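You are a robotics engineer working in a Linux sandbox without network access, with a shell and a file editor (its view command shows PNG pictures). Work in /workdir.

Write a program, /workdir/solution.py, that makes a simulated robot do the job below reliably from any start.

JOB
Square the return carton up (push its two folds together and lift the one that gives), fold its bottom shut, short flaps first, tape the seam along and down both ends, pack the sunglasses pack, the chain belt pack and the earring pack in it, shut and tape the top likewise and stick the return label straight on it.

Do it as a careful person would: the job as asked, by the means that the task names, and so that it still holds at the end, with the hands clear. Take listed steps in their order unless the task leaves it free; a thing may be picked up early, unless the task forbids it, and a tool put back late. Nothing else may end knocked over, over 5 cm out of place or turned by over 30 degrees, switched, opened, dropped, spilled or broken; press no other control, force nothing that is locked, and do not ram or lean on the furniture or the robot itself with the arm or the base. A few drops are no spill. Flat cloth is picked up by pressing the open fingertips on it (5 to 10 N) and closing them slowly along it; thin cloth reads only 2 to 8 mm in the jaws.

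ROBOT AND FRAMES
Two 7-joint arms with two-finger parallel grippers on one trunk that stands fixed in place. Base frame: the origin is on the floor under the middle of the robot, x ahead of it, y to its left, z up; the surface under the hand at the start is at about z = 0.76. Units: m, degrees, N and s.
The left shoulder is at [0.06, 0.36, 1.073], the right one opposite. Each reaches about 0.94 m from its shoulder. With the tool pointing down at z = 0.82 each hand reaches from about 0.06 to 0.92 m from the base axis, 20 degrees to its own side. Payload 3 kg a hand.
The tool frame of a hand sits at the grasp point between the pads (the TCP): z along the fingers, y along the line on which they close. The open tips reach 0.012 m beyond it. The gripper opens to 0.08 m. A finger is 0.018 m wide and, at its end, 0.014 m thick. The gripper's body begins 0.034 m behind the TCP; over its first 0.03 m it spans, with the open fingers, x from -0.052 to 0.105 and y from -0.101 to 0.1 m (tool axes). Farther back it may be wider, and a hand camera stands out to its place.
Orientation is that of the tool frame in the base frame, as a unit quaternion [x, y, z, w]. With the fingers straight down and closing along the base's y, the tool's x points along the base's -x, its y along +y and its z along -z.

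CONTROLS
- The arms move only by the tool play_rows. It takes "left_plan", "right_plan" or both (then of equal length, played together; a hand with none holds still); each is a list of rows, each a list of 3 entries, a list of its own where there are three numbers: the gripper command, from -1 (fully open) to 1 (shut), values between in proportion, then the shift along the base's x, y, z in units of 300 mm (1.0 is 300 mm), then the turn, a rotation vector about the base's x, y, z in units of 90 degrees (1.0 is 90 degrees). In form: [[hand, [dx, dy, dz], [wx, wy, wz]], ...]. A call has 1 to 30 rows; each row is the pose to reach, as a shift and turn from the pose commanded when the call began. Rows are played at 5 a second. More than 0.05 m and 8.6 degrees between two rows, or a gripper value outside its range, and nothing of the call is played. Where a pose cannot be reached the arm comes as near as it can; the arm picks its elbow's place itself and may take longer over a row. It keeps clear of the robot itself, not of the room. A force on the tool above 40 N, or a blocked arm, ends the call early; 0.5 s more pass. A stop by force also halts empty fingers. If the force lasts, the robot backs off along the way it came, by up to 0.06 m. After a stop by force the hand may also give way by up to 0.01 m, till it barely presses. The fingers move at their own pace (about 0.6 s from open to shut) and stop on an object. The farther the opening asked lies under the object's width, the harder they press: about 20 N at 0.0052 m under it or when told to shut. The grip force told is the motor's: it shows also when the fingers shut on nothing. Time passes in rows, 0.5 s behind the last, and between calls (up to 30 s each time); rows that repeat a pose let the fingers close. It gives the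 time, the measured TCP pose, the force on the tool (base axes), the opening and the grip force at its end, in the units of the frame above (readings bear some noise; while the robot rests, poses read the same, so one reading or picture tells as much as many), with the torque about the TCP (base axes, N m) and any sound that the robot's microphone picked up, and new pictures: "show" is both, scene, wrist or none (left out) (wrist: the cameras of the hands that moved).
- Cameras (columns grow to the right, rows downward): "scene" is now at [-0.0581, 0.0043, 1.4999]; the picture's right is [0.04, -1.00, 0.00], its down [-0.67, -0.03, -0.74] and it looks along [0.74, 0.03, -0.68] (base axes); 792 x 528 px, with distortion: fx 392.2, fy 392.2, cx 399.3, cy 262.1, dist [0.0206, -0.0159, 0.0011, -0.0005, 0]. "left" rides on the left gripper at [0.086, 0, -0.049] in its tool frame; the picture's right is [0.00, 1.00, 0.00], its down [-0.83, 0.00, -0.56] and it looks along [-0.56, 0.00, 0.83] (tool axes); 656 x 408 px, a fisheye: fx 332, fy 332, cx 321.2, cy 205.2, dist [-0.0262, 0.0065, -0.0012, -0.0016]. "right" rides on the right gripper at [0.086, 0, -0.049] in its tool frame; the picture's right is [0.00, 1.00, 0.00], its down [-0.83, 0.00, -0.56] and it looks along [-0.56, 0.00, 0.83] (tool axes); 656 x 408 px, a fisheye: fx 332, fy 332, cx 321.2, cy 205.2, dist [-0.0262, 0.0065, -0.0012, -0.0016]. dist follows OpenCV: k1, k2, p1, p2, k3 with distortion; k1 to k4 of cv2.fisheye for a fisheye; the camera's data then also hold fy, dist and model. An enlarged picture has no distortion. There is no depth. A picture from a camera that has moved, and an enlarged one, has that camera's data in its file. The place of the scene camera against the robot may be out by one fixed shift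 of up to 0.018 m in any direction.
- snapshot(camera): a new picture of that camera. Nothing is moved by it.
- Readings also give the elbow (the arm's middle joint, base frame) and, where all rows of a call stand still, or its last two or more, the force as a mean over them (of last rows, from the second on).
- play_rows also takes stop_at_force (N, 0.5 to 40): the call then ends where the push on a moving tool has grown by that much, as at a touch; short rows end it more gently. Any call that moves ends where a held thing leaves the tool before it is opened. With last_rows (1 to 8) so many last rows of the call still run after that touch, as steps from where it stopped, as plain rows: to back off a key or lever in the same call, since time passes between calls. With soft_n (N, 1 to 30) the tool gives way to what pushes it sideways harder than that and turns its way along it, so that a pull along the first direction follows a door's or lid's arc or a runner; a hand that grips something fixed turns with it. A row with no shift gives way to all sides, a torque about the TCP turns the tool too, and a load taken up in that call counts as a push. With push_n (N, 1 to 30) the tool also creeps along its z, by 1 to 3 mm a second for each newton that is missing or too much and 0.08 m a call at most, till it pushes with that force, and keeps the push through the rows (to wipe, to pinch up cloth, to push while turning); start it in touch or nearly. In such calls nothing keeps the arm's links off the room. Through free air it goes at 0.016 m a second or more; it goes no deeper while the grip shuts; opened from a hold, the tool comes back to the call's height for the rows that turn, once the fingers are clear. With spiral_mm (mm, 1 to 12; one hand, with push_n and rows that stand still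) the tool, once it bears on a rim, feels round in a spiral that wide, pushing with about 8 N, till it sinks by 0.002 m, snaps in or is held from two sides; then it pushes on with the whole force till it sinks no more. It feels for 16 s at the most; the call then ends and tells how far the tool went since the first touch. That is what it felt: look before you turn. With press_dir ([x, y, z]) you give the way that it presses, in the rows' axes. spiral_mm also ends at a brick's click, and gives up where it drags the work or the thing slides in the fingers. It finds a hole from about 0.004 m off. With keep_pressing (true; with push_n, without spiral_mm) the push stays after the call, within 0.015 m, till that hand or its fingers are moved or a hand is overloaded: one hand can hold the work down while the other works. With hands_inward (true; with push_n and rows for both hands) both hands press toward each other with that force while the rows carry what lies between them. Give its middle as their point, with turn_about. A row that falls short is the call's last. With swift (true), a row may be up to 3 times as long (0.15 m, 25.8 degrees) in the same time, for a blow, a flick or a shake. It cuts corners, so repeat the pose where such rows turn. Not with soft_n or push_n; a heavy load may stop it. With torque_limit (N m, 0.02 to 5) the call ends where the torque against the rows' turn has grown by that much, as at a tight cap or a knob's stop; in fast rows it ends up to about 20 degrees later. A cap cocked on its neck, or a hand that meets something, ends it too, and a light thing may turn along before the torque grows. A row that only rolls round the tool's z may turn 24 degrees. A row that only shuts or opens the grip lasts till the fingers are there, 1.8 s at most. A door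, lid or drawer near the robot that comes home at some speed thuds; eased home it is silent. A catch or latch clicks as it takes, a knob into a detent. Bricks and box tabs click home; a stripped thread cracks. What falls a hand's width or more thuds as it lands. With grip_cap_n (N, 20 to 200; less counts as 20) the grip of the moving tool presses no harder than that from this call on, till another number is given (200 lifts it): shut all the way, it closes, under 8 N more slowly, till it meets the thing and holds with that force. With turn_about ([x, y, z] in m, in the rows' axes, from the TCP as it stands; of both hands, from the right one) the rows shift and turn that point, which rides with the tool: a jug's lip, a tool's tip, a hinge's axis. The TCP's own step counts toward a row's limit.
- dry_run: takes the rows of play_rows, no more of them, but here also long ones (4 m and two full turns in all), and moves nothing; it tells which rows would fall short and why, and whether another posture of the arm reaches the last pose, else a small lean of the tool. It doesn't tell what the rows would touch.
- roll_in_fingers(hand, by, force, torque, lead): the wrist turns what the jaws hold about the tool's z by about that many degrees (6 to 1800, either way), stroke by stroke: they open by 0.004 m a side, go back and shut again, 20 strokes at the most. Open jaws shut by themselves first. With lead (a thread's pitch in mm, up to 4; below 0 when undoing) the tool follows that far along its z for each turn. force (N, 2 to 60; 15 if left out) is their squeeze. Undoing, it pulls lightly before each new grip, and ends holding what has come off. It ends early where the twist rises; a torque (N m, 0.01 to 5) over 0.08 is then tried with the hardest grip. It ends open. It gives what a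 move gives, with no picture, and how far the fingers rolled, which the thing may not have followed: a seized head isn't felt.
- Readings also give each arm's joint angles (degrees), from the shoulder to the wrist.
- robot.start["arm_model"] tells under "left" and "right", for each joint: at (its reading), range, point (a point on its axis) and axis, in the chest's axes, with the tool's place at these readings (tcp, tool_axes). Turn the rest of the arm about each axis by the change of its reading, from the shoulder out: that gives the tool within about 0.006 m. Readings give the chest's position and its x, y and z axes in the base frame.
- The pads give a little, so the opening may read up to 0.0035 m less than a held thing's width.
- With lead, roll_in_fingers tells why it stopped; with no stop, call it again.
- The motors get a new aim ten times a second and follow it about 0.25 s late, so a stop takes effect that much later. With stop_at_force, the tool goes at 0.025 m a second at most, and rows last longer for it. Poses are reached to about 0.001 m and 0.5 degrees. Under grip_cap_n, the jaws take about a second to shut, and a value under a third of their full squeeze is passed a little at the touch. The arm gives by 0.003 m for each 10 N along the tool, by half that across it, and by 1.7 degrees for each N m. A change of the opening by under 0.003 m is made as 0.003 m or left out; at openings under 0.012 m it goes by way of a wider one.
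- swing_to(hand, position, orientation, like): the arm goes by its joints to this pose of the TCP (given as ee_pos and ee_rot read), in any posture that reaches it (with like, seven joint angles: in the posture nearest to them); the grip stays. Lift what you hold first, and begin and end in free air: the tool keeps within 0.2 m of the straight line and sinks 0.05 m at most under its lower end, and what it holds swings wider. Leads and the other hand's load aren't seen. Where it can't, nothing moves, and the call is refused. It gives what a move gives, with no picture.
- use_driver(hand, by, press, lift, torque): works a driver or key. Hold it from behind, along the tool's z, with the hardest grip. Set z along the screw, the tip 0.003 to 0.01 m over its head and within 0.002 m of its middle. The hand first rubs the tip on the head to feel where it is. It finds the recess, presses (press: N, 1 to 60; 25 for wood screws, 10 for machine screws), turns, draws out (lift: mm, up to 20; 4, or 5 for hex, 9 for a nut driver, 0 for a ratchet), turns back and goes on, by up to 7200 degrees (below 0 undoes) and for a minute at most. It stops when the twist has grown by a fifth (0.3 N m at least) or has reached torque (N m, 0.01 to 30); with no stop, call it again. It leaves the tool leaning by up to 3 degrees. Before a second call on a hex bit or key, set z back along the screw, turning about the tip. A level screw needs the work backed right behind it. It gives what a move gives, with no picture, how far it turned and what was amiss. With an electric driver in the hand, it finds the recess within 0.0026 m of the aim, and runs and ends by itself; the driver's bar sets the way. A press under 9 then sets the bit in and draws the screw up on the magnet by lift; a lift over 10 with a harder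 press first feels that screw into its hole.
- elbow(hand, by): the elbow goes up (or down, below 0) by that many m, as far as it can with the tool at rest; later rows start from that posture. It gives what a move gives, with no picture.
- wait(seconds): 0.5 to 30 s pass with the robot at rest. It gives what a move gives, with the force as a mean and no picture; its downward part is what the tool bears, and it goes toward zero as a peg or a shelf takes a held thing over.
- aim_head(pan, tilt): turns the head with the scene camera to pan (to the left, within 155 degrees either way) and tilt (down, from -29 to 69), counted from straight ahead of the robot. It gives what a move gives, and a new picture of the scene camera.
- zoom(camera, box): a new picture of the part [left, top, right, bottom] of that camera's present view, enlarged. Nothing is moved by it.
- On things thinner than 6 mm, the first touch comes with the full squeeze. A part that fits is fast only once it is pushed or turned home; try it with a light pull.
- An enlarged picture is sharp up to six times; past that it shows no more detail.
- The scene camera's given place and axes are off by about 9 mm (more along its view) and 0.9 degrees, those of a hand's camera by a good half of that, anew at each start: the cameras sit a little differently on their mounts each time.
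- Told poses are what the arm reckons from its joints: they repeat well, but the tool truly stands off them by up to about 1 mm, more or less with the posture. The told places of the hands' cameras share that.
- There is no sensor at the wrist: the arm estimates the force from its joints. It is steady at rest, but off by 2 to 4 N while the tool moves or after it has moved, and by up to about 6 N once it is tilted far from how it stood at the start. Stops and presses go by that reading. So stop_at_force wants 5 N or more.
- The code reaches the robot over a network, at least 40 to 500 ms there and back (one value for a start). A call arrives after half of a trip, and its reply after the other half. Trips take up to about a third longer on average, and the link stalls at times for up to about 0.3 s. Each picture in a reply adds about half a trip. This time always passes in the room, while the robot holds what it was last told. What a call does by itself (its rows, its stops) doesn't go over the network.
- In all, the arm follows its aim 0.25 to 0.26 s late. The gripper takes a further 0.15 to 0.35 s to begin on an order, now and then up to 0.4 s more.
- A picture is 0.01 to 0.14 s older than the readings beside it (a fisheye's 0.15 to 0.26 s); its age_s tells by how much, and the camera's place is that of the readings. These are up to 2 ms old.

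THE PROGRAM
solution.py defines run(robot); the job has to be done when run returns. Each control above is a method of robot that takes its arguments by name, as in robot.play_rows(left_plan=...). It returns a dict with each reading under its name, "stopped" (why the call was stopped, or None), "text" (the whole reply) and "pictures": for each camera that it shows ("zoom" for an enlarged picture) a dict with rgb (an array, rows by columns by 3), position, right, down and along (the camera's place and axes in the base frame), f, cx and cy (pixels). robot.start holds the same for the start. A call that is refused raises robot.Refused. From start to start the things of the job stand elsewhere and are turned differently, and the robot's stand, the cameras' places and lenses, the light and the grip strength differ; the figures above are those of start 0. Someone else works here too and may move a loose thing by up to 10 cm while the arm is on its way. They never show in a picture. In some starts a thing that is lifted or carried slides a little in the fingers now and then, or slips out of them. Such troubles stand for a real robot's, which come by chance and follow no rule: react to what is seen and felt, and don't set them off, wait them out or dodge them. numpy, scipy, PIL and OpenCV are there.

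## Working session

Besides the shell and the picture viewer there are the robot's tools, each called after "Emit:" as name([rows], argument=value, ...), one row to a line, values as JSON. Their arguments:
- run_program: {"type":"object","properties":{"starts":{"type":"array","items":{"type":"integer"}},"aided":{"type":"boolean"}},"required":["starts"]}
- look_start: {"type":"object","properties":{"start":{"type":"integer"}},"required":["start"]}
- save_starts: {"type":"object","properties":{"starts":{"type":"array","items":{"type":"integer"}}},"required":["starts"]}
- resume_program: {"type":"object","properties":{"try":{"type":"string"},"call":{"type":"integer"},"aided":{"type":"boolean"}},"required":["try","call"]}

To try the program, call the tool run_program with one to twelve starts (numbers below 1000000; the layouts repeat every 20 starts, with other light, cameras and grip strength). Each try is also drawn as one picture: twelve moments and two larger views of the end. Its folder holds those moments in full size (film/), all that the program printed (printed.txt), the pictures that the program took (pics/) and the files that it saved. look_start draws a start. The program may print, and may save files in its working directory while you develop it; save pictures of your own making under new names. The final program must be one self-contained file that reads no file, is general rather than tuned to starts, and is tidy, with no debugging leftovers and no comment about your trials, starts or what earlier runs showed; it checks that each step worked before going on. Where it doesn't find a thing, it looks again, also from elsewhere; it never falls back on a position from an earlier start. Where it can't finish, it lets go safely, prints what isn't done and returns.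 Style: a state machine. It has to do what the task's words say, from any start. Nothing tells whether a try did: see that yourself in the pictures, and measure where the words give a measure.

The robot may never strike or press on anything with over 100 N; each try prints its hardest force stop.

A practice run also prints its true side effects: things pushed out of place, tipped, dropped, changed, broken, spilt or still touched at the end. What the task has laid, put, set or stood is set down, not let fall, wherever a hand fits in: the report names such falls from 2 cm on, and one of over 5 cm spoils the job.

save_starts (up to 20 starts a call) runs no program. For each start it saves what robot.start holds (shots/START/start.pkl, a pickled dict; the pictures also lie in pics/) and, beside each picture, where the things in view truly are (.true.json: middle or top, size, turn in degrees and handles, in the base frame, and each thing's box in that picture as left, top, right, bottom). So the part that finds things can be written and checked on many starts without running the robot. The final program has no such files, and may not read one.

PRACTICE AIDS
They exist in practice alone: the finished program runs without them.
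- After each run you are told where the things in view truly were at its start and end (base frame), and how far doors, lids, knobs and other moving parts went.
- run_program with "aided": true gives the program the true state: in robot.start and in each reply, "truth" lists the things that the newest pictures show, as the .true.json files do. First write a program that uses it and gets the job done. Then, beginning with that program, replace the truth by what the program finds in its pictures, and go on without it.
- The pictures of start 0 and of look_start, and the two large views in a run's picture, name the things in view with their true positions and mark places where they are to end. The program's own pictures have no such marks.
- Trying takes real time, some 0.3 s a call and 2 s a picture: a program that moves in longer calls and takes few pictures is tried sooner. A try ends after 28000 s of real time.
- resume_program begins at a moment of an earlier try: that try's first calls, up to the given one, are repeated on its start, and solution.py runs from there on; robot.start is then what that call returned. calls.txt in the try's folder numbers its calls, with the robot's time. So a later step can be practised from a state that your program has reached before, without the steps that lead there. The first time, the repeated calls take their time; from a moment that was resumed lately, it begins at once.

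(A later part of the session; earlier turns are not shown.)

```bash
cd /workdir && cat src/h_job.py
```

```text
class Job:
    """The states of the job. Each does its step, checks it, and names the state that follows."""

    def __init__(self, robot):
        self.arms = Arms(robot)
        self.eyes = Eyes(self.arms)
        self.at = self.eyes.at
        self.end = "bottom"
        self.strips = 0
        self.slots = {}
        self.place = self.gun_home = None
        self.angles = {}

    @property
    def box(self):
        return self.at["carton"]

    @property
    def rim(self):
        return RIM[self.end]

    @property
    def top(self):
        return self.rim + CARD / 2

    def within(self, way):
        return [self.box * pose for pose in way]

    def note_carton(self, box, height, spread=0.0):
        self.at["carton"] = placed(*box.p[:2], wrap(box.yaw - 90, 180) + 90)
        self.arms.blocks["carton"] = (self.box, (LENGTH / 2 + spread, WIDTH / 2 + spread, height))

    def see(self, name):
        """Where the thing is now."""
        if not self.eyes.look(name):
            raise Trouble(f"the {name} is not seen")
        if name == "carton":
            self.arms.blocks["carton"] = (self.box, self.arms.blocks["carton"][1])
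        return self.at[name]

    def approach(self, name, ways):
        """Brings the hands to a thing and looks again; gives their ways, fitted to where the thing then is."""
        for _ in range(4):
            was = self.at[name]
            chosen = self.arms.bring(**ways())
            now = self.see(name)
            if np.all(np.array(was.gap(now)) < (0.015, 6)):
                return {h: [now * was.inv() * pose for pose in way] for h, way in chosen.items()}
            print("   MOVED", name, was.gap(now))
        raise Trouble(f"the {name} does not stay in its place")

    def around(self, but=None):
        """Blocks for the things on the table."""
        gun = self.at["gun"].shifted(-Z * GUN_HEIGHT)
        blocks = [(self.at[n], np.array(size) * [0.5, 0.5, 1]) for n, size in PACKS.items() if n != but and n not in self.slots]
        blocks += [(gun * placed(*middle, 0, 0), size) for middle, size in GUN_BLOCKS]
        blocks += [(self.at["label"] * placed(0.0145, 0, 0, -FEEDER), (0.0715, 0.06, FEEDER + 0.001))]
        if self.end == "top":
            blocks += [(self.box, (0.174, 0.084, 0.16)), (self.box, (0.112, 0.134, 0.172))]
        return blocks

    def survey(self):
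        self.arms.blocks["table"] = (placed(0.9, 0, 0), (0.6, 1.2, FEEDER))
        self.arms.park(*SIDES)
        for name in ("flat carton", "gun", "label", *PACKS):
            self.see(name)
        flat = self.at["flat carton"]
        self.arms.blocks["behind"] = (placed(flat.p[0] + 0.6, -0.3, 0), (0.4, 0.6, 0.28))
        self.brink = flat.p[0] - 0.13
        self.place = flat.p[0] - np.interp(flat.p[0], (0.5, 0.66), (-0.02, 0.045)), flat.p[1] + 0.05
        return "make_room"

    def room_at_folds(self, flat):
        hands = [squaring_way(h, Pose(0 * Z), Pose(0 * Z))[2] * HAND_HULL for h in SIDES]
        return distance(flat * np.concatenate([*hands, FLAT_HULL]), self.around()).min()

    def make_room(self):
        """Slides the flat carton to where the hands can come down beside its folds."""
        arms, flat = self.arms, self.at["flat carton"]
        if self.room_at_folds(flat) > 0.012:
            return "square"
        hull = np.concatenate([*(squaring_way(h, Pose(0 * Z), Pose(0 * Z))[2] * HAND_HULL for h in SIDES), FLAT_HULL])
        farthest = max((flat * FLAT_HULL)[:, 0].max(), flat.p[0] + 0.16) + 0.001
        places = [placed(*(flat.p[:2] + [x, y]), yaw) for x in np.linspace(-0.04, 0.03, 8)
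                  for y in np.linspace(-0.06, 0.06, 13) for yaw in range(-110, -67, 3)]
        places = [p for p in places if (p * FLAT_HULL)[:, 0].max() < farthest]
        room = distance(np.array([p * hull for p in places]), self.around()).min(1)
        goal = places[np.argmax(np.minimum(room, 0.022) - [np.dot(flat.gap(p), (0.05, 0.0001)) for p in places])]

        def ways():
            stages = (*((self.at["flat carton"], z) for z in (0.15, 0.025, 0.008)), (goal, 0.008), (goal, 0.1))
            hands = {"left": touch(-0.135 * X, Z, leaning(heading(220), 15), heading(220), 0), "right": tip(0.135 * X, -Z, -Y, 0)}
            return {h: [[(frame * hands[h]).shifted(Z * height) for frame, height in stages]] for h in SIDES}

        way = self.approach("flat carton", ways)
        arms.move(**{h: way[h][1] for h in SIDES}, step=0.03)
        arms.move(**{h: way[h][2] for h in SIDES}, step=0.004, hold=1); DBG("drag")
        arms.move(**{h: way[h][3] for h in SIDES}, step=0.008, spin=3, hold=1); DBG("dragged")
        arms.move(**{h: way[h][4] for h in SIDES}, step=0.03)
        self.at["flat carton"] = goal
        self.see("flat carton"); print("   room", self.room_at_folds(self.at["flat carton"]))
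        return "square"

    def square(self):
        arms = self.arms
        stand, goal = placed(*self.place, -95), placed(*self.place, -68)

        def ways():
            choices = [{h: [squaring_way(h, self.at["flat carton"], stand, pitch * (h == "left"))
                            + [standing_fold(h, stand, 130, 0.135), standing_fold(h, goal, 90, 0.13)]] for h in SIDES}
                       for pitch in (0, -12, 12)]
            return max(choices, key=lambda w: min(20, arms.plan(**w)[0]))

        way = self.approach("flat carton", ways)
        for part, step in ((slice(1, 2), 0.025), (slice(2, 3), 0.005), (slice(3, 5), 0.005), (slice(5, -2), 0.014)):
            arms.move(**{h: way[h][part] for h in SIDES}, step=step, spin=5); DBG("sq")
        stages = [(stand, a, 0.14) for a in (75, 90, 105, 120, 131, 131, 131, 120, 105, 90)]
        stages += [(stand.toward(goal, s), 90, 0.14) for s in (0.25, 0.5, 0.75, 1)] + [(goal, 90, 0.131)]
        arms.move(**{h: [standing_fold(h, *s) for s in stages] for h in SIDES}, step=0.014, hold=1); DBG("stood")
        arms.move(**{h: [arms.aim[h].back(0.04), arms.aim[h].back(0.06).shifted(Z * 0.1)] for h in SIDES}, step=0.025)
        self.note_carton(goal * placed(0, 0, 142, 0), self.rim + FLAP)
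        self.see("carton")
        return "fold_short"

    def carry(self, ways, goal):
        """Both hands close in on the carton, move it and leave it. A way has three poses before the hold and two after."""
        arms, size = self.arms, self.arms.blocks["carton"][1]
        way = self.approach("carton", ways)
        arms.move(**{h: way[h][1:3] for h in SIDES}, step=0.025)
        arms.move(**{h: way[h][3] for h in SIDES}, step=0.004, hold=1); DBG("clamp")
        arms.move(**{h: way[h][4:-3] for h in SIDES}, step=0.02, spin=6); DBG("carried")
        arms.move(**{h: way[h][-3] for h in SIDES}, step=0.006, hold=1)
        arms.move(**{h: way[h][-2:] for h in SIDES}, step=0.025)
        self.note_carton(goal, size[2], size[0] - LENGTH / 2)

    def end_way(self, out, jaws, goal, stages):
        """A hand on an end wall; each stage tells the share of the way to the goal, and roll, pitch and height."""
        def at(stage, gap):
            return self.box.toward(goal, stage[0]) * end_grip(out, *stage[1:], gap, jaws)

        return [at(stages[0], 0.04).shifted(Z * 0.08), at(stages[0], 0.025), at(stages[0], 0.006),
                *(at(s, -0.0035) for s in stages), at(stages[-1], 0.015), at(stages[-1], 0.03).shifted(Z * 0.12)]

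    def align(self, yaw):
        """Slides the open carton to the work place, turned to this heading."""
        goal = placed(*self.place, yaw)
        stages = [(s, 180, -15, self.rim - 0.023) for s in (0, 0.2, 0.4, 0.6, 0.8, 0.95, 1)]
        self.carry(lambda: {h: [self.end_way(out, 0.07, goal, stages)] for h, out in zip(SIDES, (X, -X))}, goal)
        self.see("carton")

    def slew(self, yaw):
        """Turns the shut carton to this heading, with a fingertip pressed on each of two opposite corners of its top."""
        goal = placed(*self.place, yaw)
        corners = [np.array([x, y, 0]) for x in (-0.095, 0.095) for y in (-0.066, 0.066)]
        corner = max(corners, key=lambda c: self.box.toward(goal, 0.5).R @ c @ heading(100))

        def way(sign):
            def on(share, lift):
                frame = self.box.toward(goal, share)
                out = sign * heading(90 + 0.5 * wrap(azimuth(frame.R @ corner) - 90))
                return touch(frame * (sign * corner + Z * (self.top + lift)), Z, leaning(out, 15), out, 0)

            return [on(0, 0.08), on(0, 0.03), on(0, 0.008), *(on(s, -0.0035) for s in np.linspace(0, 1, 17)), on(1, 0.02), on(1, 0.08)]

        self.carry(lambda: {h: [way(sign)] for h, sign in zip(SIDES, (1, -1))}, goal)
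        self.see("carton")

    def fold_short(self):
        arms = self.arms
        flaps = dict(zip(SIDES, (Flap(X, self.rim), Flap(-X, self.rim))))

        def ways():
            return max(({h: [self.within(prefold_way(flaps[h], self.angles.get(h, 0), camera))] for h in SIDES}
                        for camera in (Y, -Y)), key=lambda w: arms.plan(**w)[0])

        way = self.approach("carton", ways)
        arms.move(**{h: way[h][1] for h in SIDES}, step=0.03)
        arms.move(**{h: way[h][2:-1] for h in SIDES}, step=0.012)
        arms.move(**{h: way[h][-1] for h in SIDES})
        self.note_carton(self.see("carton"), self.rim + FLAP)
        return "fold_long"

    def fold_long(self):
        arms, ends = self.arms, {"left": X, "right": -X}

        def rolled(h, side, angles, jaws=0.0, inset=0.018, over=0.0):
            flap = Flap(side, self.rim)
            return self.within([pinch(flap, ends[h], a, jaws, inset).shifted(over * flap.normal(a)) for a in angles])

        def rest(side):
            return self.angles.get("near" if side[1] > 0 else "far", 0)

        def pinch_ways(h, side):
            return both_rolls(rolled(h, side, [rest(side)], 0.045, -0.06) + rolled(h, side, [rest(side)], 0.045)
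                              + rolled(h, side, np.linspace(rest(side), 60, 11))
                              + rolled(h, side, (66, 72, 76, 76, 76, 60, 48, 35))
                              + rolled(h, side, [35], 0.03) + rolled(h, side, [35], 0.03, -0.035)
                              + rolled(h, side, [30], 0, -0.035, 0.03) + rolled(h, side, [30], 0, 0.006, 0.03)
                              + rolled(h, side, (35, 45, 55, 65, 75, 82, 86, 86, 86, 70, 50, 35), 0, 0.006, PAD + 0.002)
                              + rolled(h, side, [35], 0, -0.07, 0.03))

        def holding(side):
            return [self.within([holder(self.rim, -side, 60, 0.1), holder(self.rim, -side, 60, 0.02)]
                                + [holder(self.rim, -side, a) for a in (*range(60, 93, 4), 92)])]

        side = max((Y, -Y), key=lambda s: min(arms.plan(left=pinch_ways("left", s), right=holding(s))[0],
                                              arms.postures("right", pinch_ways("right", -s))[0][1]))
        way = self.approach("carton", lambda: {"left": pinch_ways("left", side), "right": holding(side)})
        left = way["left"]
        arms.move(left[1], way["right"][1], step=0.025)
        arms.grip(left=0, hold=2)
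        arms.move(right=way["right"][2:], step=0.012); DBG("held")
        arms.move(left=left[3:13], step=0.014, spin=6.5, hold=1); DBG("first")
        arms.move(right=way["right"][0].shifted(Z * 0.01), step=0.03)
        right = arms.bring(right=pinch_ways("right", -side))["right"]
        arms.move(right=right[1], step=0.025)
        arms.grip(right=0, hold=2)
        arms.move(right=right[3:13], step=0.014, spin=6.5); DBG("second")
        arms.move(left[13:21], right[13:21], step=0.014, spin=6.5); DBG("both")
        arms.move(left[21], right[21], hold=3)
        arms.move(left[22:25], right[22:25], step=0.02, hold=1)
        arms.move(left[25:32], right[25:32], step=0.014, spin=6.5, hold=1); DBG("creased")
        arms.move(left[34:], right[34:], step=0.025)
        self.note_carton(self.see("carton"), self.rim + FLAP)
        self.align(112)
        self.strips = 0
        return "tape"

    def tape(self):
        arms, rim, top = self.arms, self.rim, self.top
        angles = [88] if self.strips else np.linspace(33, 88, 13)
        way = ([straddle(rim, angles[0], 0.06), straddle(rim, angles[0], 0.015)] + [straddle(rim, a) for a in angles]
               + [straddle(rim, 90, 0.0015, 35), straddle(rim, 90, -0.0045, 35)])
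        way = self.approach("carton", lambda: {"left": both_rolls(self.within(way))})["left"]
        arms.move(left=way[1], step=0.025)
        arms.move(left=way[2:], step=0.008, hold=2); DBG("straddle")
        self.note_carton(self.box, top)
        self.run_gun()
        arms.move(left=arms.aim["left"].shifted(Z * 0.07), step=0.02); DBG("taped")
        self.strips += 1
        if self.strips == 1:
            self.slew(200)
            self.slew(112)
            return "tape"
        return "flip" if self.end == "bottom" else "label"

    def gun_way(self, gun):
        """From above the lying gun down to it, up and over to the carton, and along the tape's path."""
        edge, r = -LENGTH / 2 - CARD, ROLLER_RADIUS
        stations = [(edge - 0.07, 0.01, -55), (edge - 0.025, -0.057, -55), (edge - r + 0.007, -0.057, -55),
                    (edge - r + 0.007, -0.005, -55), (edge - r + 0.005, 0.006, -50), (edge - 0.003, r + 0.0005, -35),
                    (edge + 0.006, r - 0.0005, -25), (edge + 0.012, r - 0.004, -20), (0.015, r - 0.004, -20),
                    (0.012, 0.03, -35), (-0.04, 0.13, -45)]
        grip = gun * GUN_GRIP
        path = self.within([taping(self.top, *s) * GUN_GRIP for s in stations])
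        lifted = grip.shifted(Z * 0.12)
        return [lifted.opened(0.05), grip, lifted, lifted.toward(path[0], 0.5).shifted(Z * 0.04), *path]

    def run_gun(self):
        arms = self.arms
        grip = self.approach("gun", lambda: {"right": [self.gun_way(self.at["gun"])]})["right"][1]
        self.gun_home = self.gun_home or self.at["gun"]
        arms.move(right=[grip.shifted(Z * 0.03)], step=0.03)
        arms.move(right=grip, step=0.012, hold=1)
        arms.grip(right=0, hold=3); DBG("gun")
        arms.move(right=self.gun_way(self.at["gun"])[2:5], step=0.02, spin=5)
        self.see("carton"); DBG("brought")
        way = self.gun_way(self.gun_home)
        arms.move(right=way[5], step=0.025)
        arms.move(right=way[6], step=0.005, hold=2); DBG("wall")
        arms.move(right=way[7], step=0.005); DBG("leg")
        arms.move(right=way[8:12], step=0.008, spin=4); DBG("corner")
        arms.move(right=way[12], step=0.006, hold=1); DBG("top")
        arms.move(right=way[13:], step=0.015, spin=4); DBG("cut")
        arms.move(right=[way[4].shifted(Z * 0.05), way[3], way[2], way[1].shifted(Z * 0.025)], step=0.02, spin=5)
        arms.move(right=way[1].shifted(Z * 0.002), step=0.006, hold=1); DBG("laid")
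        arms.grip(right=0.05, hold=3)
        arms.move(right=way[0], step=0.03)
        self.at["gun"] = self.gun_home

    def flip(self):
        axle, goal = 0.08, placed(self.place[0], self.place[1] - 0.03, 72)
        stages = [(0, 0, 15, self.top - axle), (0, 0, 15, 0.17), (0.4, 45, 10, 0.19), (0.6, 90, 2, 0.19), (0.6, 90, -2, 0.19),
                  (0.8, 135, -10, 0.19), (1, 189, -15, 0.16), (1, 189, -15, axle + 0.015), (1, 187, -15, axle + 0.002)]
        self.carry(lambda: {"left": [self.end_way(X, 0, goal, [(s[0], 180, -15, s[3]) for s in stages])],
                            "right": [self.end_way(-X, 0.07, goal, [(s[0], sense * s[1], *s[2:]) for s in stages])
                                      for sense in (1, -1)]}, goal)
        self.end = "top"
        self.note_carton(goal, self.rim + FLAP)
        self.see("carton")
        return "spread"

    def spread(self):
        arms = self.arms
        for out, most, leans in ((X, 95, (22, 15)), (Y, 75, (25, 10))):
            flaps = dict(zip(SIDES, (Flap(out, self.rim), Flap(-out, self.rim))))
            way = self.approach("carton", lambda: {
                h: [self.within(spread_way(flaps[h], most, lean, camera))
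                    for camera in ((1, -1) if h == "left" and out[0] else (1,))] for h, lean in zip(SIDES, leans)})
            arms.move(**{h: way[h][1:3] for h in SIDES}, step=0.02)
            arms.move(**{h: way[h][3:10] for h in SIDES}, step=0.012); DBG("spread")
            arms.move(**{h: way[h][10:] for h in SIDES}, step=0.02)
            self.note_carton(self.see("carton"), self.rim + FLAP)
        arms.blocks["flaps"] = (self.box, (0.17, 0.13, 0.165))
        self.angles = self.eyes.flaps()
        return "pack"

    def shove(self, name):
        """Slides a pack, with the fingertips on it, to where the hand has room to grip it."""
        arms, pack, size, blocks = self.arms, self.at[name], PACKS[name], self.around(name)
        shoulder = arms.chains["left"].shoulder
        outline = np.array([[x, y, 0.02] for x in np.linspace(-0.5, 0.5, 7) * size[0] for y in (-size[1] / 2, size[1] / 2)])
        shifts = itertools.product(np.linspace(-0.09, 0.03, 9), np.linspace(-0.075, 0.075, 11), range(-45, 46, 15))
        goals = [placed(*(pack.p[:2] + [x, y]), pack.yaw + a) for x, y, a in shifts if pack.p[0] + x > self.brink + size[0] / 2 or x >= 0]

        def room(frames, points):
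            return distance(np.array([frame * points for frame in frames]), blocks).min(1)

        free = np.minimum(room(goals, outline), room([pack.toward(g, 0.5) for g in goals], outline) + 0.005)
        grips = [np.minimum(room(goals, hand * HAND_HULL), [REACH - np.linalg.norm((g * hand).back(0.21).p - shoulder) for g in goals])
                 for hand in pack_grips(size)[:2]]
        worth = np.minimum(np.minimum(free, np.max(grips, 0)), 0.016)
        goal = goals[np.argmax(worth - [np.dot(pack.gap(g), (0.04, 0.00006)) for g in goals])]
        hands = [on_pack(size, a, lean) for a in range(0, 360, 30) for lean in (0, -18, 18)]
        clear = [room([pack.toward(goal, s) for s in (0, 0.5, 1)], hand * HAND_HULL).min() for hand in hands]
        hands = [hand for hand, c in zip(hands, clear) if c >= min(0.005, max(clear))]
        hands = sorted(hands, key=lambda hand: max(REACH, np.linalg.norm((pack * hand).back(0.21).p - shoulder)) - 0.1 * hand.jaws)[:8]
        print("   shove", name, np.round(goal.p - pack.p, 3), round(goal.yaw - pack.yaw), round(min(room([goal], outline)[0], max(room([goal], hand * HAND_HULL)[0] for hand in pack_grips(size)[:2])), 3), round(max(clear), 3))

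        def ways():
            stages = (*((self.at[name], z) for z in (0.12, 0.02, 0)), (goal, 0), (goal, 0.1))
            return {"left": [[(frame * hand).shifted(Z * z) for frame, z in stages] for hand in hands]}

        way = self.approach(name, ways)["left"]
        arms.move(left=way[1], step=0.03)
        arms.move(left=way[2], step=0.004, hold=1); DBG("on pack")
        arms.move(left=way[3], step=0.01, spin=4, hold=1)
        arms.move(left=way[4], step=0.03)
        self.at[name] = goal
        self.see(name)

    def pickings(self, name):
        """The ways to grip a pack that are in reach and keep the hand clear of its neighbours; upright ones if there are any."""
        grips, shoulder = [self.at[name] * grip for grip in pack_grips(PACKS[name])], self.arms.chains["left"].shoulder
        clear = [distance(grip * HAND_HULL, self.around(name)).min() > 0.005 and np.linalg.norm(grip.back(0.21).p - shoulder) < REACH
                 for grip in grips]
        return [[grip.shifted(Z * 0.12), grip] for grip, free in zip(grips[:2] if any(clear[:2]) else grips, clear) if free]

    def pack(self):
        arms = self.arms
        name = next(n for n in PACKS if n not in self.slots)
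        size = PACKS[name]
        if not self.pickings(name):
            self.shove(name)
            return "pack"

        def layings(h, slot):
            return [self.within(laying(h, slot, camera)) for camera in (1, -1)]

        def ease(h, ways):
            return max([found[1] for found in arms.postures(h, ways)], default=-99)

        slots = [s for s in (1, -1) if s not in self.slots.values()] or [0]
        h, slot = max(itertools.product(SIDES, slots), key=lambda c: min(ease(c[0], self.pickings(name)), ease(c[0], layings(*c))))
        arms.park(SIDES[h == "left"]); print("   pack", name, h, slot, round(ease(h, self.pickings(name))), round(ease(h, layings(h, slot))))
        pick = self.approach(name, lambda: {h: self.pickings(name)})[h]
        arms.move(**{h: pick[1].shifted(Z * 0.03)}, step=0.03)
        arms.move(**{h: pick[1]}, step=0.012, hold=1)
        arms.grip(**{h: size[1] - 0.0035}, hold=4); DBG("pack")
        arms.move(**{h: arms.aim[h].shifted(Z * 0.14)}, step=0.025)
        arms.load[h] = [(pack_grips(size)[0].inv() * [s * size[0] / 3, 0, size[2] / 2], 0.04) for s in (-1, 1)]
        lay = self.approach("carton", lambda: {h: layings(h, slot)})[h]
        arms.move(**{h: lay[1].shifted(Z * 0.1)}, step=0.02)
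        arms.move(**{h: lay[1]}, step=0.008, hold=1); DBG("in")
        arms.grip(**{h: size[1] + 0.01}, hold=3); DBG("released")
        arms.load[h] = []
        arms.move(**{h: lay[0]}, step=0.02)
        self.slots[name] = slot
        self.see("carton")
        if len(self.slots) < len(PACKS):
            return "pack"
        self.angles = self.eyes.flaps()
        del arms.blocks["flaps"]
        return "fold_short"

    def label(self):
        arms = self.arms
        arms.park("right")

        def spot():
            return self.box * placed(0, 0.039, 180, self.top)

        def ways():
            return {"left": [[*(self.at["label"] * pose for pose in peeling(camera)), *(spot() * pose for pose in sticking(camera))]
                             for camera in (1, -1)]}

        way = self.approach("label", ways)["left"]
        camera = np.sign(way[0].R[:, 0] @ self.at["label"].R[:, 1])
        arms.move(left=way[1], step=0.025)
        arms.move(left=way[2:4], step=0.01, hold=1); DBG("at tab")
        arms.grip(left=0, hold=3); DBG("pinched")
        arms.move(left=way[4:7], step=0.01); DBG("peeled")
        arms.move(left=way[7], step=0.025)
        self.see("carton"); DBG("over")
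        way = [spot() * pose for pose in sticking(camera)]
        wipe = arms.bring(right=[[spot() * pose for pose in smoothing()]])["right"]
        arms.move(left=way[1], step=0.015); DBG("near")
        arms.move(left=way[2:], step=0.006); DBG("down")
        arms.move(right=wipe[1], step=0.02)
        arms.move(right=wipe[2], step=0.006, hold=1); DBG("pressed")
        arms.move(left=way[4].shifted(Z * 0.004).opened(0.014), hold=3); DBG("opened")
        arms.move(left=arms.aim["left"].shifted(spot().R @ [-0.05, 0, 0.005]), step=0.008); DBG("left")
        arms.move(left=arms.aim["left"].shifted(spot().R @ [-0.1, 0, 0.08]))
        arms.move(right=wipe[3:-1], step=0.008); DBG("wiped")
        arms.move(right=wipe[-1], step=0.02)
        arms.park(*SIDES); DBG("end")
        return None
```

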